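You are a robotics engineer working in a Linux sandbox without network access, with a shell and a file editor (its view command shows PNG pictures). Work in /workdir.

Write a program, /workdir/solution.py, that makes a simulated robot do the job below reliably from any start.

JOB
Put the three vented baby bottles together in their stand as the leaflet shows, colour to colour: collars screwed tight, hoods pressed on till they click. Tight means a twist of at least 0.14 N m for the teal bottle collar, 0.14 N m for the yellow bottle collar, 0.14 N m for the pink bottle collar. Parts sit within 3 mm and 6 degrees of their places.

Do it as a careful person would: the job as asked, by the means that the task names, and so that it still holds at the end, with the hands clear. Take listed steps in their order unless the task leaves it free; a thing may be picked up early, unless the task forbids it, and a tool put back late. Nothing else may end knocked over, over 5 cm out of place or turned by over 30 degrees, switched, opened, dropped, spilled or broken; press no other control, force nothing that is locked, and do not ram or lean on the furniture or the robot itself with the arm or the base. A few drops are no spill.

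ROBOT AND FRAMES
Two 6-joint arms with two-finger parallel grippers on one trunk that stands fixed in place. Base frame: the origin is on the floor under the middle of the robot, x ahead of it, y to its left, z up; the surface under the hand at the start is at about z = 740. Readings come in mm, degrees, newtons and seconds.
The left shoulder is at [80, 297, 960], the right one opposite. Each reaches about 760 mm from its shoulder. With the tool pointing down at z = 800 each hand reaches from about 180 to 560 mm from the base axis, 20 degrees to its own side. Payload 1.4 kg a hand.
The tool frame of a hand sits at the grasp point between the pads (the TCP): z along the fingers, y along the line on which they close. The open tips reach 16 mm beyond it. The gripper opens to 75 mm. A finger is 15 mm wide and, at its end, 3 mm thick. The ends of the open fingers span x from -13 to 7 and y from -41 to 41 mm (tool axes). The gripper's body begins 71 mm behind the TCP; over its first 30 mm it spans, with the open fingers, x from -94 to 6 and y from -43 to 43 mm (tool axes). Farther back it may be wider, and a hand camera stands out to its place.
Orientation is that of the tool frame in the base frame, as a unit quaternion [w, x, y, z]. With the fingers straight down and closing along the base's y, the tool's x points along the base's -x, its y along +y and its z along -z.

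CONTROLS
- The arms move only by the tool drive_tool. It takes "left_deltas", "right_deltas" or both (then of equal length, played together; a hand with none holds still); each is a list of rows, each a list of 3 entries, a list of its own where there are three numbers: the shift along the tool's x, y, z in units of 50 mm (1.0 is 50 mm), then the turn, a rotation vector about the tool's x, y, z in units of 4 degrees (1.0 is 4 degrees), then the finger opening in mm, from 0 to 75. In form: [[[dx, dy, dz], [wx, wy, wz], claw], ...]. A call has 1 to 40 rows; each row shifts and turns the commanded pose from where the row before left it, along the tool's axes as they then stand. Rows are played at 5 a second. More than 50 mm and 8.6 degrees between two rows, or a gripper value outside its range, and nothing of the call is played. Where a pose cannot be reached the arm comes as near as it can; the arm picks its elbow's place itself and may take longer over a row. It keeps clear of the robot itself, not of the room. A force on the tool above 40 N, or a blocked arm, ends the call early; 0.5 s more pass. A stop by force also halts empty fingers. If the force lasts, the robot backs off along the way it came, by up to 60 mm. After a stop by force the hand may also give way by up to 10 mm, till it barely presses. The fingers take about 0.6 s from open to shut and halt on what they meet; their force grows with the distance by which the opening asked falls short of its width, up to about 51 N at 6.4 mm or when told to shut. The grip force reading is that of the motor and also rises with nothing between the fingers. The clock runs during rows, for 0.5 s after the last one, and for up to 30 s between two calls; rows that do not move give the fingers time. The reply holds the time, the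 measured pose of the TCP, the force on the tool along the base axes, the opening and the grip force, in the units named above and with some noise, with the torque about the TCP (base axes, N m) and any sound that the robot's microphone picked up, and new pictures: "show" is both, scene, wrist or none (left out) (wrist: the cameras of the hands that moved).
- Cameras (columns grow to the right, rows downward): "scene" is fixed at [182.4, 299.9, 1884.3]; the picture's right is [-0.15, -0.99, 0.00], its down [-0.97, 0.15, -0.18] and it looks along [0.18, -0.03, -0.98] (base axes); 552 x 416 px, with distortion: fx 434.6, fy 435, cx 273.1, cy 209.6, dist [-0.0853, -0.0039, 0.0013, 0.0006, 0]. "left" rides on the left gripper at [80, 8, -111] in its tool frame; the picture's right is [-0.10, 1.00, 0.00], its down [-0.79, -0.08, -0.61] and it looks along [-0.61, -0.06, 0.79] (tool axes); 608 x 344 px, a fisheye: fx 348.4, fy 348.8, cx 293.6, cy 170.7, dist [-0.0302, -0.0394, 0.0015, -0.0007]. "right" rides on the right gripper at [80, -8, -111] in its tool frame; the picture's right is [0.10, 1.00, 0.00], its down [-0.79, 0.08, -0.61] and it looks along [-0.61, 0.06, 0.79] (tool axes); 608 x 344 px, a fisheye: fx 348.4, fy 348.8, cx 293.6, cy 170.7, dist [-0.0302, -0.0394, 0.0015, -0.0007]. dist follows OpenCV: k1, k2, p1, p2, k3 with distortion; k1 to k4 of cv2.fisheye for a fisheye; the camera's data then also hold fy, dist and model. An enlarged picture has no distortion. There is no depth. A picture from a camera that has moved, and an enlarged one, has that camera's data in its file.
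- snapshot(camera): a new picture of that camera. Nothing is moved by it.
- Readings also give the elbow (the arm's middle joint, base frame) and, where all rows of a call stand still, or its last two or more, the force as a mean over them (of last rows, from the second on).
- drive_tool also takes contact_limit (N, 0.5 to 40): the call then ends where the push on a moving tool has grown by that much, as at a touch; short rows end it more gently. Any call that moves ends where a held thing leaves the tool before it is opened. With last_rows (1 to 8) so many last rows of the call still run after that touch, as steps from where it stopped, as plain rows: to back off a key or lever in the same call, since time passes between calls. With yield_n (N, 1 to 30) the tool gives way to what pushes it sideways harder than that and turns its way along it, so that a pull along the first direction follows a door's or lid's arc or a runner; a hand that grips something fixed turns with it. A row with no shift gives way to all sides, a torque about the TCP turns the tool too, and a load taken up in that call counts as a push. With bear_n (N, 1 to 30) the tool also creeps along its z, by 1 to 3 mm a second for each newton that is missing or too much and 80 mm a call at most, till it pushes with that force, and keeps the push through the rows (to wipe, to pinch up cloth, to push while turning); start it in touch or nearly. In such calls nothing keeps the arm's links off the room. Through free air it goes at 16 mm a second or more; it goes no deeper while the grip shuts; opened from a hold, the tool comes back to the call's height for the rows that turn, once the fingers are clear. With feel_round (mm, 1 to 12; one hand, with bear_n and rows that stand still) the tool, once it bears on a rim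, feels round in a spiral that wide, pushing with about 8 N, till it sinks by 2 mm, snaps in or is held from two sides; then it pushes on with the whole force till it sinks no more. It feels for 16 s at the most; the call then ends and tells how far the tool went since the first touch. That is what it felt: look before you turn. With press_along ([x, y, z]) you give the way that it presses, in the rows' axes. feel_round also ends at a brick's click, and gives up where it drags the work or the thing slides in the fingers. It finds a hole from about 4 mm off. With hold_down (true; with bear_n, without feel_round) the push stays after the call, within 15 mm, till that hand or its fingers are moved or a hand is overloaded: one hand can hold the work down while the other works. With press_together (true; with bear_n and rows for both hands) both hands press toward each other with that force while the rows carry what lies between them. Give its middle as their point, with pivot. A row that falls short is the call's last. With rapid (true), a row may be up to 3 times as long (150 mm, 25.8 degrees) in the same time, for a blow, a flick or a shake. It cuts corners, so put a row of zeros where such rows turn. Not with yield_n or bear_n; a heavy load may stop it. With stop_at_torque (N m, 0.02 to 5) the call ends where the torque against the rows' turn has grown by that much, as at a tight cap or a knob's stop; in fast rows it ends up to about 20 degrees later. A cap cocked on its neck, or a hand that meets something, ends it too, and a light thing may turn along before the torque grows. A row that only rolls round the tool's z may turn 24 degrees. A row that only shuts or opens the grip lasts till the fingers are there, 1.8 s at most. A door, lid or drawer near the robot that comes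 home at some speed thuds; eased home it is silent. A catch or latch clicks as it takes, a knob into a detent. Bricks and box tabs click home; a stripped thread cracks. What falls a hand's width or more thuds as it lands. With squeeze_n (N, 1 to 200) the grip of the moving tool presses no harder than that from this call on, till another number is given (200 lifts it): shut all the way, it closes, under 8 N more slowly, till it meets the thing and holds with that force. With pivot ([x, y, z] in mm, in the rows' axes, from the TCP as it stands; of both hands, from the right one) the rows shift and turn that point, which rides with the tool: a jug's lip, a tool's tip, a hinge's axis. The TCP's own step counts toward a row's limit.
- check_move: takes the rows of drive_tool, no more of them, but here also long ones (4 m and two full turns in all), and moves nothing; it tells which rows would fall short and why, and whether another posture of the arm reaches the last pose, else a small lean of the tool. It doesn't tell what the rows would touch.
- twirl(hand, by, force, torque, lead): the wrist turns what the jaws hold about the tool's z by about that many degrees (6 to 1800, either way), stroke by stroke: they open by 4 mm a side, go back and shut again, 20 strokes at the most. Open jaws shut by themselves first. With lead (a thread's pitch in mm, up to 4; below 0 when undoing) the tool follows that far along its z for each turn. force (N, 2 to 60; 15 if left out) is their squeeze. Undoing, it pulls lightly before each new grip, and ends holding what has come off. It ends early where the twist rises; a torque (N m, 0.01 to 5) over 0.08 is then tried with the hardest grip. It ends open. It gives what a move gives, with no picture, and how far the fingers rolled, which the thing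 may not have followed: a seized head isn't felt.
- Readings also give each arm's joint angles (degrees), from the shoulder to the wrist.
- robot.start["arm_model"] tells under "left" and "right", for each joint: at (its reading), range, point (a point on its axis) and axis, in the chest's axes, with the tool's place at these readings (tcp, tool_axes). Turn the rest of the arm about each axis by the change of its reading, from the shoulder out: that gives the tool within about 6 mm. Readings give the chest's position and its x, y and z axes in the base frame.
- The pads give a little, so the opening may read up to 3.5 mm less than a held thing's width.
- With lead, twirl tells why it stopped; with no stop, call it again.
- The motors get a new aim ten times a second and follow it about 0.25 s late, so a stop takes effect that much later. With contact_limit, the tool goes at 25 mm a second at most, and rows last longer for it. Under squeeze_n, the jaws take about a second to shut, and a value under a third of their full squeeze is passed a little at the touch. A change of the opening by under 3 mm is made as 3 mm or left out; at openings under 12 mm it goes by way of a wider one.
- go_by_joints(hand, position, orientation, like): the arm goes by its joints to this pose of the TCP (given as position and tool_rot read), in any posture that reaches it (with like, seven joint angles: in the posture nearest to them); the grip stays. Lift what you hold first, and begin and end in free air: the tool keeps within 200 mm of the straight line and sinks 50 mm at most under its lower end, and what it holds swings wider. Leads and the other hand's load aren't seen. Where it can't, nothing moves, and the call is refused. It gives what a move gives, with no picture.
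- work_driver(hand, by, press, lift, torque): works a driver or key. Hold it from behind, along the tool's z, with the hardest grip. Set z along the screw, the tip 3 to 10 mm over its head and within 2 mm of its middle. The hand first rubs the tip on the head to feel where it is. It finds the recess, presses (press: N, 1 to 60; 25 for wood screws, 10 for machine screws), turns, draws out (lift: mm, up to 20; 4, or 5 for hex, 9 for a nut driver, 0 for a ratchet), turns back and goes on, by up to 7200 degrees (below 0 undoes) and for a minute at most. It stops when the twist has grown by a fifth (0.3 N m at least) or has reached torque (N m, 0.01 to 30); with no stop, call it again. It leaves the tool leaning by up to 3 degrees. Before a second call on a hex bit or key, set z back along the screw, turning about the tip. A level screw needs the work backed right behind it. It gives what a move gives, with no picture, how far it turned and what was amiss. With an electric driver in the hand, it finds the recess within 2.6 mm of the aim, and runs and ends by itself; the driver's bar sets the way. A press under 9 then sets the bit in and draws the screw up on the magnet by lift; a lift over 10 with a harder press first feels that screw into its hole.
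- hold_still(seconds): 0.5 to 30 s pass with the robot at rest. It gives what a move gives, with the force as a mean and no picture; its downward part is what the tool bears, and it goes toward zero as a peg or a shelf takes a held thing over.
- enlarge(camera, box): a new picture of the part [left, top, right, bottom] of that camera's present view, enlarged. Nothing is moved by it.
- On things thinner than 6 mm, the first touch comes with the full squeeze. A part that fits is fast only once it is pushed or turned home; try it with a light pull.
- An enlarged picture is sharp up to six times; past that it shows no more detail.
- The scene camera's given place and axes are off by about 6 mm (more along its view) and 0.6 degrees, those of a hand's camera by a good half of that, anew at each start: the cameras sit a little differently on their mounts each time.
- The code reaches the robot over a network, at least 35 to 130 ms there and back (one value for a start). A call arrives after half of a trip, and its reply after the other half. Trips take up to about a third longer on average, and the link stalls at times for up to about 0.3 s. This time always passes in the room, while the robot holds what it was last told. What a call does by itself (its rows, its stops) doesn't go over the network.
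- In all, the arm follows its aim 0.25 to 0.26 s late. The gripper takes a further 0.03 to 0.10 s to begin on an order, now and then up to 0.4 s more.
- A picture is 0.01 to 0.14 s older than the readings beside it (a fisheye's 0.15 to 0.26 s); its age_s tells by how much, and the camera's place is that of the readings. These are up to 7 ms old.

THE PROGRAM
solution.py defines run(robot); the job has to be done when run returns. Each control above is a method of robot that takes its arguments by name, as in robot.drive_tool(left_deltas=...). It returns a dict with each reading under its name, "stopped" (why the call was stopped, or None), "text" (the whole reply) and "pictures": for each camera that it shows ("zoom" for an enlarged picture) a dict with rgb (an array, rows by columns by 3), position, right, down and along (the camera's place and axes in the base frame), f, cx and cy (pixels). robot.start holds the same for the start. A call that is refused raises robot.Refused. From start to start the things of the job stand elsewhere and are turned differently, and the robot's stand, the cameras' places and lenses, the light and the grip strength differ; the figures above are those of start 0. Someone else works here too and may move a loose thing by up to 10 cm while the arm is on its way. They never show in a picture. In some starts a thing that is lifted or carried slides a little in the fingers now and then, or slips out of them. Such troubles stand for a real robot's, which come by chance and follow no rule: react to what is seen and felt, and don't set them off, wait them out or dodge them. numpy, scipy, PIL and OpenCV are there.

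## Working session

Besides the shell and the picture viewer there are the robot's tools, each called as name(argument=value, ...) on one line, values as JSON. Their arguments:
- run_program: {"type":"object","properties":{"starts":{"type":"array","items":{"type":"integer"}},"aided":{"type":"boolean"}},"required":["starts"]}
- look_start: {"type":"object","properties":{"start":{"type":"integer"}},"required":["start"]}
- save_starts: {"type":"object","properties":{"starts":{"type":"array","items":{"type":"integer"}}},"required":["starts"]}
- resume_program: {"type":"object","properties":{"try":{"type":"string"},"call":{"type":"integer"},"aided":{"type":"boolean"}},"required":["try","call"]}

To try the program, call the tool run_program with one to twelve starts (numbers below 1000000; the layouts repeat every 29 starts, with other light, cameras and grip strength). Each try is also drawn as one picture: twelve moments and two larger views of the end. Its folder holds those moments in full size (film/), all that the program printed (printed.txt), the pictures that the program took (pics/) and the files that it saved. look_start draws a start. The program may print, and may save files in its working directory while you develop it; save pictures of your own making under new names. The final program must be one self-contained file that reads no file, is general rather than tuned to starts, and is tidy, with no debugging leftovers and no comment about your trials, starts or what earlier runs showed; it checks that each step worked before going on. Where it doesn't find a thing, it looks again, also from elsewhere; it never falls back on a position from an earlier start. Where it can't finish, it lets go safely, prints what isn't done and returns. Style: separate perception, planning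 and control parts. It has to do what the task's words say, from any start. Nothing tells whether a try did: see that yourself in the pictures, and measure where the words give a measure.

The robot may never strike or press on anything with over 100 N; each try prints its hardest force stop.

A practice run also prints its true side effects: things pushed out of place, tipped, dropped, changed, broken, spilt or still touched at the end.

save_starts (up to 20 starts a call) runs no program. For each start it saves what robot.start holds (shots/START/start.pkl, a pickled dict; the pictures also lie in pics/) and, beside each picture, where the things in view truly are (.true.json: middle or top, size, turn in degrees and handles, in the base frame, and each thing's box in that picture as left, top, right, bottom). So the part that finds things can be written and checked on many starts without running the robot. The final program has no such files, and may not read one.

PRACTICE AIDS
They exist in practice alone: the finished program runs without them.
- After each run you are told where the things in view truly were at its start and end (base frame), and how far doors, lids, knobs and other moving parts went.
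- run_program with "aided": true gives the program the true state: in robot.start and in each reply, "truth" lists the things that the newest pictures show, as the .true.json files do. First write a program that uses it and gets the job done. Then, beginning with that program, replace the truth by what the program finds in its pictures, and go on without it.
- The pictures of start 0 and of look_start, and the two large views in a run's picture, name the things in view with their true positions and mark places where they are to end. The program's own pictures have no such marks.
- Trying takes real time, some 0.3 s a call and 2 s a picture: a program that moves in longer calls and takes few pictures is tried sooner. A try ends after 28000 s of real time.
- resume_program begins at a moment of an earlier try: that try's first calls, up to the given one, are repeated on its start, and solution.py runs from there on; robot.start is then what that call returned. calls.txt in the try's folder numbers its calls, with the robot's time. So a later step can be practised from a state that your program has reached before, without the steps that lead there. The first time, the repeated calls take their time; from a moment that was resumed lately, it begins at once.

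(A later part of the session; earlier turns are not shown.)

```bash
cd /workdir && cat src/g_control.py src/h_job.py
```

```text
# ======================================================================================
# Control, part 1: two soft arms with friction in their joints.
# ======================================================================================

class Rig:
    """The link to the robot: keeps both arms' readings up to date and notes what is heard."""

    def __init__(self, robot, models):
        self.robot, self.heard, self.thudded = robot, "", False
        self.arms = {side: Arm(self, models[side], robot.start) for side in SIDES}

    def drive(self, arm, rows, **options):
        try:
            reply = self.robot.drive_tool(**{arm.side + "_deltas": rows}, **options)
        except self.robot.Refused as refusal:
            raise Setback("a move was refused") from refusal
        sounds = " ".join(line for line in reply["text"].splitlines() if line.startswith("heard"))
        self.heard, self.thudded = self.heard + sounds, self.thudded or "thud" in sounds
        for each in self.arms.values():
            each.read(reply)
        if reply["stopped"] or "out of reach" in reply["text"]:
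            self.aim_anew(reply)
            raise Setback(reply["stopped"] or "the arm can't get there")

    def aim_anew(self, reply):
        """After a call that has ended early, the rows go on from where the hands are."""
        for side, arm in self.arms.items():
            if reply["stopped"] or f"{side} hand out of reach" in reply["text"]:
                arm.aim = forward(side, arm.q)
            if f"{side} hand out of reach" in reply["text"]:
                with contextlib.suppress(self.robot.Refused):
                    arm.read(self.robot.go_by_joints(hand=side, position=reply[side + "_position"],
                                                     orientation=reply[side + "_tool_rot"]))


class Arm:
    """Drives one arm in joint space. Each joint's aim leads the joint by what its friction takes."""

    STIFFNESS = np.array([80.0, 80.0, 80.0, 10.0, 10.0, 10.0])
    FRICTION = np.array([0.45, 0.55, 0.98, 1.14, 0.95, 0.9]) * DEG
    FRICTION_BY_LOAD = np.array([0, 0.12, 0, 0.11, 0, 0]) * DEG
    SAG = np.array([0, -0.32, -0.15, -0.03, 0, 0]) * DEG
    LAG = np.array([0, 0, 0, 0.09, 0.09, 0.09])
    LEAST_STEP = np.array([0.03, 0.03, 0.03, 0.06, 0.08, 0.15]) * DEG
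    PLAY = 0.12 * DEG
    SCATTER = np.array([0.1, 0.17, 0.25, 0.25, 0.2, 0.15]) * DEG
    DRIFT = np.r_[np.full(3, 0.45), np.full(3, 0.06 * DEG)]
    FINE = [0, 1, 3]
    RUN_UP = np.array([0.45, -1.2, 0, -1.0, 0, 0]) * DEG

    def __init__(self, rig, model, readings):
        self.rig, self.side, self.model = rig, model.side, model
        self.read(readings)
        self.aim, self.claw = forward(self.side, self.q), self.gap
        self.slack, self.held, self.taken = np.zeros(6), None, None

    def read(self, reply):
        side, s = self.side, SIDES[self.side]
        j = reply[side + "_joint angles"]
        q = np.array([s * j[0], j[1], j[3], j[4], s * (j[5] - 90), s * j[6]]) * DEG
        shifts = jacobian(side, q)[:3]
        missing = np.array(reply[side + "_position"]) - forward(side, q)[0]
        self.q = q + shifts.T @ np.linalg.solve(shifts @ shifts.T + np.eye(3) * (0.2 / (0.03 * DEG)) ** 2, missing)
        self.gap = float(np.clip(reply[side + "_finger_gap"], 0, WIDEST))
        self.moment = np.array(reply[side + "_moment"])

    def pose(self):
        return self.model.tool(self.q, self.slack)

    def where(self, spot):
        """Where a spot that rides with the tool is."""
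        tcp, axes = self.pose()
        return tcp + axes @ spot

    def play(self, aims):
        """Sends joint aims as rows of tool steps, one aim to a row unless the step is too long."""
        rows, poses = [], []
        tcp, axes = self.aim
        for goal, goal_axes in zip(*forward(self.side, np.array(aims))):
            shift, spin = goal - tcp, turn_of(axes.T @ goal_axes)
            parts = int(max(np.linalg.norm(shift) / 49, np.linalg.norm(spin) / (8.5 * DEG))) + 1
            for _ in range(parts):
                rows.append([(axes.T @ shift / parts / 50).tolist(), (spin / parts / (4 * DEG)).tolist(), self.claw])
                tcp, axes = tcp + shift / parts, axes @ turn(spin / parts)
                poses.append((tcp, axes))
        for first in range(0, len(rows), 40):
            self.rig.drive(self, rows[first:first + 40])
            self.aim = poses[first:first + 40][-1]

    def follow(self, path, push=0.0, free=False):
        """Takes the joints along a path, a point to a row: through free air, or pushing down with some force."""
        if (freedom(np.array(path)) < min(freedom(self.q), 0) - 2 * DEG).any():
            raise Setback("the way leads out of reach")
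        aims, leads, start, at, way = [], [], self.q, self.q, np.zeros(6)
        for q, force in zip(path, np.broadcast_to(push, len(path))):
            going = np.abs(q - at) > self.LEAST_STEP
            way, step = np.where(going, np.sign(q - at), way), np.where(going, q - at, 0)
            at, self.slack = at + step, np.clip(self.slack + step / self.PLAY, -1, 1)
            tcp, axes = forward(self.side, q)
            load = jacobian(self.side, q, tcp + axes @ PINCH)[2] * -force / 1000
            aims.append(at + self.SAG + load / self.STIFFNESS)
            leads.append(way * (self.FRICTION + self.FRICTION_BY_LOAD * np.abs(weight_torques(self.side, q))))
        speeds = np.gradient(np.array([self.q, *path, path[-1]]), 0.2, axis=0)[1:-1]
        self.play([*(np.array(aims) + leads + speeds * self.LAG), *(aims[-1] + k * leads[-1] for k in (1, 0.5))])
        if free:
            self.trim(path[-1], (way != 0) | (np.abs(self.q - start) > self.SCATTER))

    def trim(self, goal, moved):
        """The pose that the rows add up to drifts from the one reckoned here; what the joints miss by tells how far."""
        rates = (np.linalg.inv(jacobian(self.side, self.q)) * self.DRIFT / self.SCATTER[:, None])[moved]
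        misses = np.clip((self.q - goal) / self.SCATTER, -3.5, 3.5)[moved]
        drift = self.DRIFT * np.linalg.solve(rates.T @ rates + np.eye(6), rates.T @ misses)
        self.aim = self.aim[0] + drift[:3], turn(drift[3:]) @ self.aim[1]

    def travel(self, path, pace=34.0, **manner):
        """Goes along a fine path of joint angles at about pace mm to a row, starting and ending gently."""
        path = np.array([self.q, *path])
        tcps, axes = forward(self.side, path)
        turns = np.arccos(np.clip(((axes[1:] * axes[:-1]).sum((1, 2)) - 1) / 2, -1, 1))
        steps = np.max([np.linalg.norm(np.diff(tcps, axis=0), axis=1) / pace, turns / (6 * DEG),
                        np.abs(np.diff(path[:, 1:4], axis=0)).max(1) / (5 * DEG)], axis=0)
        lengths = np.r_[0, np.cumsum(np.nan_to_num(steps))]
        count = int(lengths[-1] + 4)
        speed = np.minimum(np.minimum(np.arange(count) + 1, (count - np.arange(count)) ** 2 / 5), 3)
        marks = lengths[-1] * np.cumsum(speed) / speed.sum()
        self.follow(np.array([np.interp(marks, lengths, angles) for angles in path.T]).T, **manner)

    def glide(self, tcp, axes, pace=12.0):
        """Takes the pinch point along a straight line; where it must, the tool leans outward to stay within reach."""
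        start, start_axes = self.where(PINCH), self.pose()[1]
        share = np.linspace(0, 1, 9)[1:, None]
        turns = Rotation.from_rotvec(share * turn_of(axes @ start_axes.T)).as_matrix() @ start_axes
        leans = (rot_z(self.q[0]) @ rot_y(np.arange(20) * -DEG) @ rot_z(-self.q[0]))[:, None] @ turns
        slack = np.clip(self.slack + np.nan_to_num(self.model.joints(tcp, axes) - self.q) / self.PLAY, -1, 1)
        q = self.model.joints(start + (tcp + axes @ PINCH - start) * share - leans @ PINCH, leans, slack)
        self.travel(q[(freedom(q) > DEG).argmax(0), np.arange(len(share))], pace)

    def fine_step(self, spot, goal):
        """The turns of base, shoulder and pitch joint that take a spot of the tool to a goal, and their levers."""
        step, levers = np.zeros((2, 6))
        for _ in range(3):
            tcp, axes = self.model.tool(self.q + step, self.slack)
            point = forward(self.side, self.q + step)[0] + axes @ spot
            rates = jacobian(self.side, self.q + step, point)[:3, self.FINE]
            step[self.FINE] += np.linalg.solve(rates, goal - tcp - axes @ spot)
            levers[self.FINE] = np.linalg.norm(rates, axis=0)
        return step, levers

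    def settle(self, spot, goal, across, height=np.inf):
        """Repeats a short run-up with each joint that friction has left off its mark; tells whether any was.

        With no tolerance in height the shoulder stays, so that sinking is all that is left to do.
        """
        steer = np.zeros(6)
        for attempt in range(8):
            step, levers = self.fine_step(spot, goal)
            off = np.abs(step) * levers > [across, height, 1, across, 1, 1]
            if not off.any():
                break
            steer += 0.3 * step * off * (attempt > 0)
            play = (-np.sign(self.RUN_UP) - self.slack) * self.model.errors[ArmModel.PLAY]
            stroke = np.outer((0.7, 1, 1, 0.6, 0.3, 0.1, 0), self.RUN_UP)
            self.follow(self.q + off * (step + play + steer + stroke), free=True)
        return attempt > 0

    def sink(self, spot, height):
        """Lowers a spot of the tool to a height by the shoulder alone, which keeps it on a known arc."""
        step = np.zeros(6)
        step[1] = (height - self.where(spot)[2]) / jacobian(self.side, self.q, self.where(spot))[2, 1]
        self.follow([self.q + k * step for k in (0.25, 0.5, 0.7, 0.85, 0.95, 1)])

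    def orbit(self, centre, axis, angle, push=0.0, advance=0.0, start=None):
        """Turns the hand clockwise round an axis through its pinch point, from its present axes or from start."""
        share = np.linspace(0, 1, int(abs(angle) / (5 * DEG)) + 2)[1:, None]
        axes = Rotation.from_rotvec(-share * angle * axis).as_matrix() @ (self.pose()[1] if start is None else start)
        self.travel(self.model.joints(centre - share * advance * axis - axes @ PINCH, axes), push=push)

    def grip(self, opening, squeeze=None):
        self.claw = float(min(opening, WIDEST))
        self.rig.drive(self, [[[0, 0, 0], [0, 0, 0], self.claw]] * 2, **({"squeeze_n": squeeze} if squeeze else {}))


# ======================================================================================
# Control, part 2: the skills. Each checks its outcome and raises Setback if it failed.
# ======================================================================================

class Hands:
    RUN_DOWN = 570 * DEG
    SCREW_PUSH = 11.0
    TIGHT = 0.55
    SCREWED_SEAT = 104.0
    TRIES_WITH_GRIP = 2

    def __init__(self, rig, eyes, planner):
        self.rig, self.arms, self.eyes, self.planner = rig, rig.arms, eyes, planner
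        self.last_handled, self.last_grip, self.tries_with_grip = None, None, 0

    def other(self, arm):
        return self.arms["left" if arm.side == "right" else "right"]

    def nearest(self, part):
        return self.arms["left" if part.foot[1] > 0 else "right"]

    def go(self, arm, goal, more=()):
        arm.travel(self.planner.route(arm, goal, more), free=True)

    def park(self, arm):
        goal = (WAITING if arm.held else PARKED)[arm.side]
        if np.abs(arm.q - goal).max() > 5 * DEG:
            self.go(arm, goal)

    def use(self, side):
        """An arm, with the other one out of its way; if the two block each other, this one backs off first."""
        arm = self.arms[side]
        try:
            self.park(self.other(arm))
        except Setback:
            self.park(arm)
            self.park(self.other(arm))
        return arm

    def inspect(self, arm, landmark, near):
        """Makes sure from well above that a loose part or the stand is still where it was, or finds it close by."""
        self.last_handled = arm, landmark
        group = self.eyes.known("well") if landmark.kind == "well" else [landmark]
        for q in self.planner.vantages(arm, landmark, near):
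            self.go(arm, q)
            view = self.eyes.look(arm, toppled=not stands(landmark))
            if arm.held:
                self.eyes.refit_held(view, arm)
            if landmark not in self.eyes.merits:
                break
            if set(group) & set(self.eyes.confirmed):
                return
            self.eyes.doubt(group)
        for body in group:
            self.eyes.forget(body)
        raise Setback(f"the {landmark} is not where it was")

    def reach_for(self, arm, part, held, axes):
        """Brings the open fingers round a part; returns the part as measured on the way."""
        self.last_grip = arm.side, held
        tcp, axes = carrying(held, part, axes)
        arm.grip(opening_for(part))
        self.go(arm, arm.model.joints(tcp - APPROACH * axes[:, 2], axes))
        self.eyes.doubt([part])
        seen = self.eyes.locate(self.eyes.look(arm, toppled=not stands(part)), part, sway_of(part), faint=True)
        if seen is None:
            self.eyes.forget(part)
            raise Setback(f"the {part} is not to be seen in front of the hand")
        tcp, axes = carrying(held, seen, axes)
        arm.glide(tcp + 1.5 * UP, axes)
        arm.settle(PINCH, tcp + axes @ PINCH, 1.8, 1.5)
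        in_tool = seen.within(*arm.pose())
        view = self.eyes.look(arm, toppled=not stands(part))
        seen = self.eyes.relocate(view, in_tool.carried(*arm.pose()), pinched_at(held))
        arm.settle(PINCH, seen.at(pinched_at(held)), 3.0, 2.8)
        return seen

    def close_on(self, arm, part):
        how = HANDLING[part.kind]
        arm.grip(how.width + 7)
        arm.grip(0, how.squeeze)
        if not self.grips(arm, part):
            raise Setback(f"the fingers missed the {part} and stopped {arm.gap:.0f} mm apart")

    def grips(self, arm, part):
        return arm.claw == 0 and HANDLING[part.kind].least < arm.gap < HANDLING[part.kind].width + 5

    def leave(self, arm, part):
        """Opens the fingers and draws them back along themselves."""
        arm.grip(opening_for(part))
        arm.held = None
        tcp, axes = arm.pose()
        arm.glide(tcp - APPROACH * axes[:, 2] + 2 * UP, axes)

    def pick(self, move, well=None):
        """Picks up a loose part, or the top one out of a well."""
        arm, part = self.use(move.side), move.part
        _, axes = self.planner.stance(arm.side, move.held, part)
        self.inspect(arm, well or part, arm.model.joints(*carrying(move.held, part, axes)))
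        part = well.contents()[-1] if well else part
        if part.colour != move.held.colour:
            raise Setback(f"the {move.held} has turned out to be {part.colour}")
        cost, axes = self.planner.stance(arm.side, move.held, part)
        if cost > min(move.cost + Planner.DIRECT, Planner.HOPELESS):
            raise Setback(f"the {part} needs another grip")
        seen = self.reach_for(arm, part, move.held, axes)
< truncated lines 291-375 >
...               break
        if how.narrow > 20:
            arm.sink(arm.held.foot, mouth[2] + how.narrow - 5)
            arm.glide(*carrying(arm.held, arm.held.moved(mouth - 3 * UP, UP), axes), pace=6)
        else:
            arm.sink(arm.held.at(how.mouth), mouth[2] - 4)
        seat = self.sight_seat(arm, well)
        part = arm.held.carried(*arm.pose())
        return misfit(part, seat, squeezed=True) < 1, (part.at(how.mouth) - seat.at(how.mouth))[2]

    def press_home(self, arm):
        """Pushes the held hood down harder and harder until it clicks."""
        q = arm.q
        arm.grip(0, 42)
        with contextlib.suppress(Setback):
            for force in (12, 18, 23, 27, 31, 34):
                arm.follow([q, q], push=[force - 3, force])
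                if "snap" in self.rig.heard:
                    break
            arm.follow([arm.q] * 3, push=[0.6 * force, 0.25 * force, 0])
        return "snap" in self.rig.heard

    def views_of(self, arm, part):
        """Looks at a part from where the hand is and then, as long as more is asked for, from other sides."""
        yield self.eyes.look(arm)
        for q in self.planner.vantages(arm, part, arm.q):
            self.go(arm, q)
            yield self.eyes.look(arm)

    def check_seated(self, arm, well):
        """Looks whether the top part in a well sits as it should; if in doubt, from other sides too."""
        part, sightings = well.contents()[-1], []
        for count, view in enumerate(self.views_of(arm, part)):
            sightings += filter(None, [self.eyes.audit(view, well)])
            if len(sightings) == 3 or count == 0 and sightings and sightings[0].misfit < 0.65:
                break
        sightings.sort(key=lambda sighting: sighting.misfit)
        if not sightings or np.median([sighting.misfit for sighting in sightings]) > 1:
            well.stack.pop()
            self.last_handled = arm, part
            if sightings:
                self.eyes.note(sightings[len(sightings) // 2].part, 3, (2, 2, 2))
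            elif well.stack:
                self.check_seated(arm, well)
            raise Setback(f"the {part} doesn't sit right")

    def check_stand(self):
        """After a fall: makes sure of the parts that only rest on the bottles."""
        for well in self.eyes.known("well"):
            if top_of(well) in ("vent", "teat", "collar"):
                self.check_seated(self.use(self.nearest(well).side), well)
        self.rig.thudded = False

    def run_down(self, well):
        """Screws a collar down its bottle's neck in the stand, stroke by stroke."""
        collar = well.contents()[-1]
        side, held, axes, stroke = self.planner.screwing(collar)
        arm = self.use(side)
        self.inspect(arm, well, arm.model.joints(*carrying(held, collar, axes)))
        collar = self.reach_for(arm, well.contents()[-1], held, axes)
        top, bottom = collar.at(HANDLING["collar"].grip), well.at(self.SCREWED_SEAT + HANDLING["collar"].grip)
        top[2] = min(top[2], bottom[2] + 6)
        strokes = int(np.ceil(self.RUN_DOWN / stroke))
        for k in range(strokes):
            self.close_on(arm, collar)
            centre = np.r_[top[:2], max(top[2] - 5 * k / strokes, bottom[2])]
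            arm.orbit(centre, UP, stroke, self.SCREW_PUSH, 5 / strokes, axes)
            arm.follow([arm.q] * 2)
            if k + 1 < strokes:
                arm.grip(opening_for(collar))
                centre[2] = max(centre[2] - 5 / strokes, bottom[2])
                arm.orbit(centre, UP, -stroke, start=rot_z(-stroke) @ axes)
                arm.settle(PINCH, centre, 2.0, 2.0)
        self.leave(arm, collar)
        heights = (self.eyes.collar_height(view, well) for view in self.views_of(arm, collar))
        if not any(height < self.SCREWED_SEAT + 2.5 for height in heights):
            raise Setback(f"the {collar} hasn't gone down its thread")
        self.eyes.unite(well.colour)

    def tighten(self, arm):
        """Has the other hand hold the bottle, and turns the collar until it stops hard."""
        helper = self.other(arm)
        place, axes, stroke, held, helper_axes = self.planner.meeting(arm, helper)
        self.go(arm, arm.model.joints(*carrying(arm.held, place, axes)))
        self.eyes.refit_held(self.eyes.look(arm), arm)
        tcp, axes = arm.pose()
        bottle = arm.held.carried(tcp, axes)
        in_the_way = [tcp + hand_points(arm.side, WIDEST) @ axes.T, bottle.points(2.5)]
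        goal, helper_axes = carrying(held, bottle, helper_axes)
        helper.grip(WIDEST)
        self.go(helper, helper.model.joints(goal - APPROACH * helper_axes[:, 2], helper_axes), in_the_way)
        helper.glide(goal, helper_axes)
        helper.settle(PINCH, goal + helper_axes @ PINCH, 2.5, 2.5)
        try:
            helper.grip(59)
            helper.grip(0, 40)
            if not self.grips(helper, bottle):
                raise Setback(f"the second hand missed the {bottle}")
            arm.grip(0, 42)
            return self.turn_to_stop(arm, bottle.axis, stroke)
        finally:
            if self.grips(arm, bottle):
                self.leave(helper, bottle)
                self.go(helper, PARKED[helper.side], in_the_way)
            elif self.grips(helper, bottle):
                arm.held = None
                helper.held = helper.taken = bottle.within(*helper.pose())

    def turn_to_stop(self, arm, axis, stroke):
        centre, start = arm.where(PINCH), arm.pose()[1]
        for _ in range(5):
            for angle in np.arange(0, stroke, 5 * DEG):
                arm.orbit(centre, axis, 5 * DEG, start=turn(-angle * axis) @ start)
                if arm.moment @ axis > self.TIGHT:
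                    arm.follow([arm.q] * 2)
                    return
            arm.grip(66)
            arm.orbit(centre, axis, -stroke, start=turn(-stroke * axis) @ start)
            arm.settle(PINCH, centre, 2.0, 2.0)
            self.close_on(arm, arm.held)
        raise Setback(f"the collar of the {arm.held} doesn't come tight")

    def recover(self):
        """After a setback: notes what has left the fingers, and takes the hands up and away from the things."""
        self.planner.failed_grips += filter(None, [self.last_grip])
        self.last_grip = None
        for arm in self.arms.values():
            if arm.held and not self.grips(arm, arm.held):
                self.last_handled = arm, resting(arm.held, arm.where(PINCH)[:2])
                arm.held = None
            with contextlib.suppress(Setback):
                if not arm.held:
                    arm.grip(max(arm.claw, arm.gap + 18))
                if arm.where(PINCH)[2] < 930:
                    path = arm.q + np.outer((3, 6, 9), Planner.RAISE)
                    arm.travel(np.clip(path, JOINT_LOW + DEG, JOINT_HIGH - DEG), pace=14)


# ======================================================================================
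# The job: the leaflet's steps in their order, each for all three bottles.
# ======================================================================================

class Job:
    STEPS = ("bottle", "vent", "teat", "collar", "hood")
    PATIENCE = 28

    def __init__(self, robot):
        atlas = Atlas()
        self.rig = Rig(robot, atlas.models)
        self.eyes = Eyes(robot, self.rig.arms, atlas)
        self.planner = Planner(self.eyes, self.rig.arms)
        self.hands = Hands(self.rig, self.eyes, self.planner)
        self.tight, self.unfound, self.searches = set(), 0, 0

    def done(self, step, colour):
        kinds = [part.kind for part in self.eyes.stacks[colour]]
        if step == "collar":
            return "capped" in kinds and colour in self.tight
        return step in kinds or step != "hood" and ("capped", colour) in self.eyes.inventory

    def undone(self):
        return [(step, colour) for step in self.STEPS for colour in COLOURS if not self.done(step, colour)]

    def carry_out(self):
        self.survey()
        rounds = collections.Counter()
        while self.undone():
            step = self.undone()[0][0]
            rounds[step] += 1
            if rounds[step] > self.PATIENCE:
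                raise Setback(f"the {step}s take too many tries")
            to_do = self.undone()
            try:
                self.advance(step)
            except Setback as setback:
                print(f"Trying again: {setback}.")
                self.hands.recover()
            if len(self.undone()) < len(to_do):
                self.planner.failed_grips.clear()

    def survey(self):
        for arm in self.rig.arms.values():
            arm.travel(np.linspace(arm.q, PARKED[arm.side], 9))
        views = [self.eyes.look(survey=True)]
        self.eyes.slabs = sum(find_fixtures(views), [])
        for arm in self.rig.arms.values():
            for q in LOOKOUTS[arm.side]:
                arm.travel(np.linspace(arm.q, q, 9))
                views.append(self.eyes.look(arm, survey=True))
            arm.travel(np.linspace(arm.q, PARKED[arm.side], 9))
        self.eyes.slabs = sum(find_fixtures(views), [])

    def lookouts(self):
        """Cameras and postures for a search: round the part last handled or the stand, then all over the table."""
        spots = [self.hands.last_handled] if self.hands.last_handled else []
        if any(part.kind == "well" for part in self.eyes.missing()):
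            spots += [(self.hands.nearest(well), well) for well in self.eyes.known("well")[:2]]
        for arm, part in spots:
            for q in self.planner.vantages(arm, part, arm.q):
                yield arm, q
        yield None, None
        self.searches += 1
        aside = np.array([-8, 0, 0, 0, 0, 50]) * DEG * np.sin(2.0 * self.searches)
        for arm in self.rig.arms.values():
            for q in [WAITING[arm.side]] if arm.held else LOOKOUTS[arm.side] + aside:
                yield arm, q

    def search(self):
        for arm, q in self.lookouts():
            if not self.eyes.missing():
                return
            if arm:
                self.hands.go(self.hands.use(arm.side), q)
            else:
                for arm_in_the_way in self.rig.arms.values():
                    self.hands.park(arm_in_the_way)
            self.eyes.look(arm, toppled=True)

    def advance(self, step):
        """Does the next thing that this step of the leaflet needs."""
        if self.rig.thudded:
            self.hands.check_stand()
        if len(self.eyes.missing()) > self.unfound:
            self.search()
        self.unfound = len(self.eyes.missing())
        wells = [self.eyes.well(colour) for colour in COLOURS if not self.done(step, colour)]
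        if None in wells:
            self.unfound = 0
            raise Setback("the stand is not to be seen")
        wells.sort(key=lambda well: -well.foot[0])
        for arm in self.rig.arms.values():
            if arm.held:
                free = [well for well in wells if takes(well, arm.held) and not self.eyes.lying_on(well)]
                return self.deliver(self.hands.use(arm.side), free)
        for well in wells:
            if step == "collar" and top_of(well) == "collar":
                return self.hands.run_down(well)
            if step == "collar" and top_of(well) == "capped":
                bottle = well.contents()[-1]
                costs = self.planner.grips(bottle) + self.planner.seatings(bottle)
                return self.hands.pick(self.planner.move(bottle, costs), well)
        self.fetch(step, wells)

    def candidates(self, kind, well, count):
        if kind == "bottle":
            self.name_bottles()
        parts = self.eyes.known(kind)[:count] if kind in ("vent", "teat") else self.eyes.known(kind, well.colour)[:1]
        return [part for part in self.eyes.lying_on(well) if takes(well, part)] or parts

    def name_bottles(self):
        """Gives the last bottle the colour that is left over, and looks again at those whose band wasn't seen."""
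        bottles = self.eyes.known("bottle")
        named = {body.colour for body in bottles + self.eyes.stacked() if body.kind == "bottle"}
        nameless = [body for body in bottles if not body.colour]
        if len(nameless) == 1 and len(set(COLOURS) - named) == 1:
            nameless[0].colour, = set(COLOURS) - named
        elif nameless and set(COLOURS) - named:
            bottle = nameless[0]
            arm = self.hands.use(self.hands.nearest(bottle).side)
            if not any(bottle.colour for _ in self.hands.views_of(arm, bottle)):
                self.eyes.forget(bottle)
            raise Setback("a bottle's colour wasn't known")

    def fetch(self, step, wells):
        errands, homes = [], {}
        for rank, well in enumerate(wells):
            kind = "capped" if step == "collar" and not well.stack else step
            seat = Body(kind, None if kind in ("vent", "teat") else well.colour, well.at(HANDLING[kind].seat))
            errands += [(part, seat, 3 * rank) for part in self.candidates(kind, well, len(wells))]
            homes[seat] = well
        if not errands:
            self.unfound = 0
            raise Setback(f"no {step} is to be seen")
        move, seat = self.planner.best_move(errands)
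        if move.cost > Planner.HOPELESS:
            self.eyes.forget(move.part)
            raise Setback(f"there is no way to take the {move.part} where it seems to be")
        arm = self.hands.pick(move)
        if move.spot:
            self.hands.put_down(arm, move.spot)
        else:
            self.deliver(arm, [homes[seat]])

    def deliver(self, arm, wells):
        """Takes the part in a hand to one of these wells, or failing that stands it on the table."""
        if arm.held.kind == "capped" and arm.held.colour not in self.tight:
            self.hands.tighten(arm)
            self.tight.add(arm.held.colour)
        for well in wells if self.hands.tries_with_grip < Hands.TRIES_WITH_GRIP else ():
            if self.planner.can_seat(arm, arm.held.moved(well.at(HANDLING[arm.held.kind].seat), UP)):
                return self.hands.insert(arm, well)
        self.hands.put_down(arm, self.planner.stopover(arm))

    def stand_back(self):
        """Puts down whatever is still held and takes the hands away."""
        for arm in 2 * list(self.rig.arms.values()):
            try:
                if arm.held:
                    self.hands.put_down(self.hands.use(arm.side), self.planner.stopover(arm))
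                self.hands.park(arm)
            except Setback:
                self.hands.recover()

    def report(self):
        undone = [f"{colour} {step}" for step, colour in self.undone()]
        print("Not done: " + ", ".join(undone) + "." if undone else "All three bottles are put together.")


def run(robot):
    job = Job(robot)
    for phase in (job.carry_out, job.stand_back):
        try:
            phase()
        except (Setback, robot.Refused) as trouble:
            print(f"Stopping: {trouble}.")
    job.report()
```

```bash
cd /workdir && cat src/b_vision.py
```

```text
# ======================================================================================
# Perception, part 1: pictures, the shapes of the parts, and fitting the one to the other.
# ======================================================================================

class View:
    """A picture and the pose of the camera that took it."""

    def __init__(self, picture):
        self.rgb = picture["rgb"]
        self.size = np.array(self.rgb.shape[1::-1])
        self.focal = np.array([picture["f"], picture.get("fy", picture["f"])])
        self.centre = np.array([picture["cx"], picture["cy"]])
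        self.lens, self.distortion = picture.get("model"), picture.get("dist")
        self.eye = np.array(picture["position"], float)
        u, _, v = np.linalg.svd(np.array([picture["right"], picture["down"], picture["along"]]).T)
        self.axes = u @ v
        self.lab = cv2.cvtColor(self.rgb.astype(np.float32) / 255, cv2.COLOR_RGB2Lab)
        self.hidden = np.zeros(self.rgb.shape[:2], np.float32)
        self._slopes = self._palette = None

    def project(self, points):
        return self.project_own((np.asarray(points, float) - self.eye) @ self.axes)

    def project_own(self, points):
        """Pixels of points given in the camera's own axes."""
        xy = points[..., :2] / np.maximum(points[..., 2:], 1e-3)
        r2, k = (xy ** 2).sum(-1, keepdims=True), self.distortion
        if self.lens == "fisheye":
            r = np.sqrt(r2) + 1e-9
            t = np.minimum(np.arctan(r), 1.25)
            xy = xy / r * t * (1 + t ** 2 * (k[0] + t ** 2 * (k[1] + t ** 2 * (k[2] + t ** 2 * k[3]))))
        elif self.lens == "radial":
            r2, x, y = np.minimum(r2, 1.5), xy[..., :1], xy[..., 1:]
            xy = xy * (1 + r2 * (k[0] + r2 * (k[1] + r2 * k[4]))) + np.concatenate(
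                [2 * k[2] * x * y + k[3] * (r2 + 2 * x * x), k[2] * (r2 + 2 * y * y) + 2 * k[3] * x * y], -1)
        return xy * self.focal + self.centre

    def shift(self, step):
        self.eye, self.axes = self.eye + step[:3], turn(step[3:]) @ self.axes

    def shows(self, pixels, margin=0):
        return ((pixels >= margin) & (pixels <= self.size - 1 - margin)).all(-1)

    def clear(self, pixels, margin=0):
        """Whether these pixels are in the picture and not covered by the robot."""
        return self.shows(pixels, margin) & (sample(self.hidden, pixels) < 0.1)

    def pixel_size(self, point):
        return np.linalg.norm(point - self.eye) / self.focal[0]

    def pull(self, points, normals):
        """How far each point's pixel moves along its normal for 1 mm along the three axes."""
        moved = self.project(points[:, None] + 0.01 * np.eye(3)) - self.project(points)[:, None]
        return np.einsum("nij,nj->ni", moved, normals) / 0.01

    def leverage(self, edges):
        """How far each edge's pixel moves across the edge for a shift and a turn of the camera."""
        pull = self.pull(edges.points, edges.across)
        return -np.hstack([pull, np.cross(edges.points - self.eye, pull)])

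    def slopes(self):
        if self._slopes is None:
            smooth = cv2.GaussianBlur(self.lab, (0, 0), 1.2)
            self._slopes = cv2.Sobel(smooth, cv2.CV_32F, 1, 0) / 8, cv2.Sobel(smooth, cv2.CV_32F, 0, 1) / 8
        return self._slopes

    def palette(self):
        self._palette = self._palette or Palette(self)
        return self._palette

    def hide(self, corners, margin):
        """Marks the convex body with these corners as covering the picture."""
        between = np.linspace(0, 1, 5)[:, None, None, None]
        points = (corners[:, None] * between + corners[None] * (1 - between)).reshape(-1, 3)
        points = points[(points - self.eye) @ self.axes[:, 2] > 10]
        if len(points):
            hull = cv2.convexHull(np.clip(self.project(points), -3000, 3000).astype(np.int32))
            cv2.fillConvexPoly(self.hidden, hull, 1.0)
            cv2.polylines(self.hidden, [hull], True, 1.0, 2 * margin + 1)


def sample(image, pixels):
    """The image's values at pixels of any array shape."""
    flat = np.asarray(pixels, np.float32).reshape(-1, 2)
    padded = np.zeros((len(flat) // 1024 + 1, 1024, 2), np.float32)
    padded.reshape(-1, 2)[:len(flat)] = flat
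    values = cv2.remap(image, padded, None, cv2.INTER_LINEAR, borderMode=cv2.BORDER_REPLICATE)
    return values.reshape((-1,) + image.shape[2:])[:len(flat)].reshape(pixels.shape[:-1] + image.shape[2:])


INNER, SMOOTH, CREASE = -1, 0, 1


class Shape:
    """A solid of revolution. Its profile runs (radius, height, kind of corner) out, up and in again."""

    def __init__(self, profile):
        profile = np.array(profile, float)
        self.corners, self.kinds = profile[:, :2], profile[:, 2]
        self.radius, self.height = self.corners.max(0)
        self.sides = np.roll(self.corners, -1, 0) - self.corners
        self.normals = unit(self.sides[:, ::-1] * [1, -1])
        section = np.zeros((int(self.height * 4) + 12, int(self.radius * 4) + 12), np.uint8)
        cv2.fillPoly(section, [np.round((self.corners * 4 + [0, 4]) * 16).astype(np.int32)], 1, shift=4)
        self.section = cv2.erode(section, np.ones((3, 3), np.uint8), borderType=cv2.BORDER_REPLICATE) > 0

    def contains(self, points):
        column = (np.hypot(points[..., 0], points[..., 1]) * 4 + 0.5).astype(int)
        row = (points[..., 2] * 4 + 4.5).astype(int)
        return self.section[np.clip(row, 0, len(self.section) - 1), np.minimum(column, self.section.shape[1] - 1)]

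    def edges(self, eye, spacing):
        """Points, tangents and normals of the edges that face the eye, and which of them are outline."""
        away, bearing = np.hypot(eye[0], eye[1]) + 1e-9, np.arctan2(eye[1], eye[0])
        rows = []
        for i, (r, h) in enumerate(self.corners):
            if self.kinds[i] == INNER:
                continue
            count = max(8, int(2 * np.pi * r / spacing))
            angles = (np.arange(count) + 0.5) * 2 * np.pi / count
            below, above = (n[0] * (away * np.cos(angles) - r) + n[1] * (eye[2] - h) > 0
                            for n in (self.normals[i - 1], self.normals[i]))
            keep = (below ^ above) | (below & above & (self.kinds[i] == CREASE))
            normal = unit(self.normals[i - 1] + self.normals[i])
            rows += [(r, h, a, *normal, 0, 1, 0, outline) for a, outline in zip(angles[keep], (below ^ above)[keep])]
            normal, side = self.normals[i], self.sides[i]
            if self.kinds[(i + 1) % len(self.kinds)] != INNER and normal[0] > 0.05:
                cosine = (normal[0] * r - normal[1] * (eye[2] - h)) / (normal[0] * away)
                count = int(np.linalg.norm(side) / spacing + 0.7) if abs(cosine) < 1 else 0
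                rows += [(*(self.corners[i] + side * (k + 0.5) / count), sign * np.arccos(cosine), *normal,
                          side[0], 0, side[1], 1) for k in range(count) for sign in (-1, 1)]
        r, h, angle, normal_out, normal_up, along_out, along_round, along_up, outline = np.array(rows).T[..., None]
        out = np.hstack([np.cos(angle + bearing), np.sin(angle + bearing), 0 * angle])
        tangents = unit(along_out * out + along_round * np.cross(UP, out) + along_up * UP)
        return r * out + h * UP, tangents, normal_out * out + normal_up * UP, outline[:, 0] > 0


SHAPES = {
    "well": Shape([(0, 0, INNER), (31, 0, INNER), (31, 7, CREASE), (31, 31.2, CREASE), (30.2, 32, SMOOTH),
                   (28.2, 32, SMOOTH), (26.8, 30, CREASE), (26.8, 8, CREASE), (0, 8, INNER)]),
    "bottle": Shape([(0, 0, INNER), (23.1, 0, SMOOTH), (26, 2.8, SMOOTH), (26.05, 74, CREASE), (26.1, 79.5, CREASE),
                     (23.8, 87.1, SMOOTH), (19.4, 92.1, SMOOTH), (19.8, 96.2, SMOOTH), (20, 105, SMOOTH),
                     (19.4, 108, CREASE), (17, 108, CREASE), (17, 92, INNER), (24, 80, INNER), (24, 3, INNER),
                     (0, 3, INNER)]),
    "vent": Shape([(0, 0, INNER), (3.9, 0, SMOOTH), (4, 67, CREASE), (14.6, 67, SMOOTH), (16.4, 69, SMOOTH),
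                   (16.4, 72, CREASE), (19, 72, SMOOTH), (19, 74, CREASE), (13, 74, SMOOTH), (13, 76.5, CREASE),
                   (12, 77.5, SMOOTH), (7, 77.5, SMOOTH), (7, 85.9, CREASE), (6, 87, SMOOTH), (0, 87, INNER)]),
    "teat": Shape([(0, 0, INNER), (19.1, 0, SMOOTH), (19.1, 2, CREASE), (15.2, 2, CREASE), (15.4, 12, SMOOTH),
                   (13.7, 19.1, SMOOTH), (8, 25.2, SMOOTH), (5, 29.9, SMOOTH), (5.7, 35.7, SMOOTH),
                   (4.6, 38.4, SMOOTH), (3.5, 39.8, SMOOTH), (0, 40, INNER)]),
    "collar": Shape([(21, 0, INNER), (24.6, 0, SMOOTH), (24.6, 13.8, CREASE), (22.6, 13.8, SMOOTH),
                     (22.6, 18.8, CREASE), (21.3, 20, SMOOTH), (16, 20.1, CREASE), (16, 17, INNER), (21, 17, INNER)]),
    "capped": Shape([(0, 0, INNER), (23.1, 0, SMOOTH), (26, 2.8, SMOOTH), (26.05, 74, CREASE), (26.1, 79.5, CREASE),
                     (23.8, 87.1, SMOOTH), (19.4, 92.1, SMOOTH), (19.8, 96, SMOOTH), (24.6, 96, CREASE),
                     (24.6, 109.8, CREASE), (22.6, 109.8, SMOOTH), (22.6, 114.8, CREASE), (21.3, 116, SMOOTH),
                     (15.3, 116, CREASE), (15.4, 122, SMOOTH), (13.7, 129.1, SMOOTH), (8, 135.2, SMOOTH),
                     (5, 139.9, SMOOTH), (5.7, 145.7, SMOOTH), (3.5, 149.8, SMOOTH), (0, 150, INNER)]),
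    "hood": Shape([(0, 0, INNER), (25.2, 0, SMOOTH), (25.1, 21.7, SMOOTH), (23.5, 32, SMOOTH), (18.5, 40.3, SMOOTH),
                   (11.1, 44.4, SMOOTH), (0, 45, INNER)]),
}


class Body:
    """A part with its place: the middle of its foot and the direction of its axis.

    A well also has a stack: the parts that are in it, placed relative to its foot.
    """

    def __init__(self, kind, colour, foot, axis=UP, stack=()):
        self.kind, self.colour, self.shape, self.stack = kind, colour, SHAPES[kind], stack
        self.foot, self.axis = np.array(foot, float), np.array(axis, float)

    def __repr__(self):
        return f"{self.colour} {self.kind}" if self.colour else self.kind

    def at(self, height):
        return self.foot + self.axis * height

    def middle(self):
        return self.at(self.shape.height / 2)

    def axes(self):
        return swing(UP, self.axis)

    def moved(self, foot, axis=None):
        return Body(self.kind, self.colour, foot, self.axis if axis is None else axis, self.stack)

    def carried(self, origin, axes):
        """This body, given in a frame, in the coordinates in which that frame is given."""
        return self.moved(origin + axes @ self.foot, axes @ self.axis)

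    def within(self, origin, axes):
        return self.moved((self.foot - origin) @ axes, self.axis @ axes)

    def contents(self):
        return [part.moved(self.foot + part.foot) for part in self.stack]

    def points(self, spacing):
        """Points all over the surface."""
        outer = self.shape.corners[self.shape.kinds != INNER]
        profile = np.vstack([np.linspace(a, b, int(np.linalg.norm(b - a) / spacing) + 1, endpoint=False)
                             for a, b in zip(outer, outer[1:])] + [outer[-1:]])
        out = heading(np.linspace(0, 2 * np.pi, int(2 * np.pi * self.shape.radius / spacing), endpoint=False))
        return self.foot + (profile[:, :1, None] * out + profile[:, 1:, None] * UP).reshape(-1, 3) @ self.axes().T

    def screens(self, points, eye):
        """Which of the points this body hides from the eye."""
        rays, to_middle = unit(eye - points), self.middle() - points
        bound = np.hypot(self.shape.radius, self.shape.height / 2)
        nearest = (to_middle * rays).sum(1)
        crossing = ((to_middle ** 2).sum(1) - nearest ** 2 < bound ** 2) & (nearest > -bound)
        if crossing.any():
            steps, axes = nearest[crossing, None] + np.arange(-bound, bound), self.axes()
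            trail = ((points[crossing] - self.foot)[:, None] + steps[..., None] * rays[crossing, None]) @ axes
            crossing[crossing] = (self.shape.contains(trail) & (steps > 0.5)).any(1)
        return crossing


class Edges:
    """Points on edges in space, with their pixels and their directions in a view."""

    def __init__(self, view, points, tangents, outward, outline):
        self.points, self.outline = points, outline
        self.pixels = view.project(points)
        self.along = unit(view.project(points + 0.1 * tangents) - self.pixels)
        across = self.along[:, ::-1] * [1, -1]
        flipped = ((view.project(points + 0.1 * outward) - self.pixels) * across).sum(1) < 0
        self.across = np.where(flipped[:, None], -across, across)

    @staticmethod
    def of(view, body, others=(), spacing=4.0, unscreened=False, squash=np.eye(3)):
        """The edges of a body that a view can show, some pixels apart; squash is how a grip deforms it."""
        axes = body.axes()
        points, tangents, outward, outline = body.shape.edges((view.eye - body.foot) @ axes,
                                                              spacing * view.pixel_size(body.middle()))
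        points, tangents, outward = points @ axes.T, tangents @ axes.T @ squash, outward @ axes.T
        probes, points = body.foot + points + 0.3 * outward, body.foot + points @ squash
        seen = unscreened | view.clear(view.project(points), 3) & ((points - view.eye) @ view.axes[:, 2] > 20)
        for screen in (body, *body.contents(), *others):
            seen[seen] = ~screen.screens(probes[seen], view.eye)
        return Edges(view, points[seen], tangents[seen], outward[seen], outline[seen])

    def __len__(self):
        return len(self.points)

    def only(self, chosen):
        part = copy.copy(self)
        vars(part).update({name: values[chosen] for name, values in vars(self).items()})
        return part

    @staticmethod
    def joined(parts):
        whole = copy.copy(parts[0])
        vars(whole).update({name: np.concatenate([vars(part)[name] for part in parts]) for name in vars(whole)})
        return whole

    def match(self, view, reach):
        """For each point, how far off the picture's edge lies (pixels) and how plain that edge is (0 to 1)."""
        steps = np.arange(-reach - 1.5, reach + 1.51, 0.5)
        lines = self.pixels[:, None] + steps[:, None] * self.across[:, None]
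        colours = sum(sample(view.lab, lines + k * self.along[:, None]) for k in (-1, 0, 1)) / 3
        slope, steps = np.linalg.norm(colours[:, 4:] - colours[:, :-4], axis=2), steps[2:-2]
        peaks = (slope[:, 1:-1] >= slope[:, :-2]) & (slope[:, 1:-1] > slope[:, 2:])
        merit = peaks * np.sqrt(slope[:, 1:-1]) * np.exp(-0.5 * (steps[1:-1] / reach) ** 2)
        best, each = merit.argmax(1) + 1, np.arange(len(self))
        before, peak, after = slope[each, best - 1], slope[each, best], slope[each, best + 1]
        offsets = steps[best] + 0.25 * (before - after) / np.minimum(before - 2 * peak + after, -1e-6)
        return np.clip(offsets, -reach, reach), np.clip((peak - 2.5) / 8, 0, 1) * (merit.max(1) > 0)

    def evidence(self, view, pixels):
        """The mean strength (0 to 1) of the picture's edges across these edges, were they at these pixels."""
        slope_x, slope_y = (sample(s, pixels) for s in view.slopes())
        across = np.linalg.norm(slope_x * self.across[:, :1] + slope_y * self.across[:, 1:], axis=-1)
        along = np.linalg.norm(slope_x * self.along[:, :1] + slope_y * self.along[:, 1:], axis=-1)
        weights = np.where(self.outline, 1.0, 0.5)
        return (np.clip(across - along, 0, 4) * view.clear(pixels)) @ weights / (4 * weights.sum())


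def robust_step(design, offsets, weights, scale, prior, prior_pull):
    """One outlier-proof least-squares step; returns it and the information that the data gave."""
    step = np.zeros(design.shape[1])
    for _ in range(4):
        trusted = weights / (1 + ((offsets - design @ step) / scale) ** 2)
        information = design.T @ (design * trusted[:, None])
        step = np.linalg.solve(information + prior, design.T @ (trusted * offsets) + prior @ prior_pull)
    return step, information


class Fit:
    """A body fitted to a view. quality is the share of its outline that the picture bears out."""

    def __init__(self, view, guess, others=(), spread=(3, 3, 3), sway=0.0, reaches=(5, 3, 2, 1.5), pivot=None,
                 squash=np.eye(3)):
        self.body, self.quality, self.count, self.shown = guess.moved(guess.foot), 0.0, 0, 0.0
        prior, total = np.diag(1 / np.r_[spread, np.full(3, max(sway, 1e-5))] ** 2), np.zeros(6)
        pivot = guess.shape.height / 2 if pivot is None else pivot
        for reach in reaches:
            edges = Edges.of(view, self.body, others, squash=squash)
            if edges.outline.sum() < 8:
                return
            offsets, weights = edges.match(view, reach)
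            pull, centre = view.pull(edges.points, edges.across), self.body.at(pivot)
            design = np.hstack([pull, np.cross(edges.points - centre, pull)])
            step, self.information = robust_step(design, offsets, weights * np.where(edges.outline, 1, 0.4),
                                                 reach / 3, prior, -total)
            total += step
            axis = turn(step[3:]) @ self.body.axis
            self.body = guess.moved(centre + step[:3] - axis * pivot, axis)
        agrees = (np.abs(offsets - design @ step) < 0.8) * np.minimum(2 * weights, 1)
        self.count, self.quality = int(edges.outline.sum()), float(agrees[edges.outline].mean())
        self.shown = self.count / Edges.of(view, self.body, unscreened=True).outline.sum()

    def scatter(self, view):
        """The covariance of the fitted middle: what the edges leave open plus what the shape may be off."""
        ray = self.body.middle() - view.eye
        return (np.linalg.inv(self.information[:3, :3] + 1e-3 * np.eye(3)) / self.quality ** 2
                + np.outer(ray, ray) * 0.008 ** 2 + np.eye(3) * (0.15 + 0.3 * view.pixel_size(view.eye + ray)) ** 2)


def mosaic(tiles):
    """One picture put together from enlarged pictures of the same camera."""
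    f = min(tile["f"] for tile in tiles)
    corners = np.array([(np.array(corner) - [tile["cx"], tile["cy"]]) * f / tile["f"] for tile in tiles
                        for corner in ((0, 0), tile["rgb"].shape[1::-1])])
    centre, size = -corners.min(0), np.ptp(corners, axis=0).astype(int)
    rgb = np.zeros((size[1], size[0], 3), np.uint8)
    for tile in tiles:
        scale = f / tile["f"]
        warp = np.c_[np.eye(2) * scale, centre - np.array([tile["cx"], tile["cy"]]) * scale]
        cv2.warpAffine(tile["rgb"], warp, tuple(size), rgb, cv2.INTER_LINEAR, cv2.BORDER_TRANSPARENT)
    return dict(tiles[0], rgb=rgb, f=f, cx=centre[0], cy=centre[1])


FINGER_OUTLINE = np.array([(7, 23.8, -50.9), (6.8, 16.6, -32.7), (6.9, 10.1, -17.7), (6.6, 7.5, -10.4),
                           (6.7, 2.9, 15.3), (7, 1.8, 15.9), (6, 0, 16.1), (-4.3, 0, 15.9), (-17.6, 0, 1),
                           (-37.4, 1.4, -20.7)])
FINGER_PIECES = [np.array(corners, float) for corners in (
    [(7, 0, 16), (7, 2.8, 16), (-4.3, 0, 16), (7, 7.5, -10), (-27, 0, -10), (7, 0, -10)],
    [(7, 7.5, -10), (-27, 0, -10), (7, 0, -10), (7, 27, -56), (7, 0, -56), (-66, 0, -50)],
    [(8, 28, -54), (8, -50, -62), (-92, -50, -62), (-92, 28, -54), (8, 28, -90), (8, -50, -90)])]


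def hide_fingers(view, tcp, axes, gap):
    for side in (-1, 1):
        for piece in FINGER_PIECES:
            view.hide(tcp + ((piece + [0, gap / 2, 0]) * [1, side, 1]) @ axes.T, 3)


def fit_mount(view, gap):
    """Moves a view that is posed in its tool's frame until the open fingers fit; returns the information gained."""
    sides = [(a + (b - a) * t, b - a) for a, b in zip(FINGER_OUTLINE, FINGER_OUTLINE[1:])
             for t in np.arange(0.8, np.linalg.norm(b - a), 1.6) / np.linalg.norm(b - a)]
    points, tangents = np.array(sides).transpose(1, 0, 2) + [[[0, gap / 2, 0]], [[0, 0, 0]]]
    points, tangents = np.vstack([points, points * [1, -1, 1]]), unit(np.vstack([tangents, tangents * [1, -1, 1]]))
    prior, total = np.diag(1 / ArmModel.SPREAD[ArmModel.MOUNT] ** 2), np.zeros(6)
    for reach in (20, 14, 10, 6, 4, 2, 2):
        edges = Edges(view, points, tangents, tangents, np.ones(len(points), bool))
        offsets, weights = edges.match(view, reach)
        step, information = robust_step(view.leverage(edges), offsets, weights * view.shows(edges.pixels, 3),
                                        reach / 3, prior, -total)
        view.shift(step)
        total += step
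    return information
```

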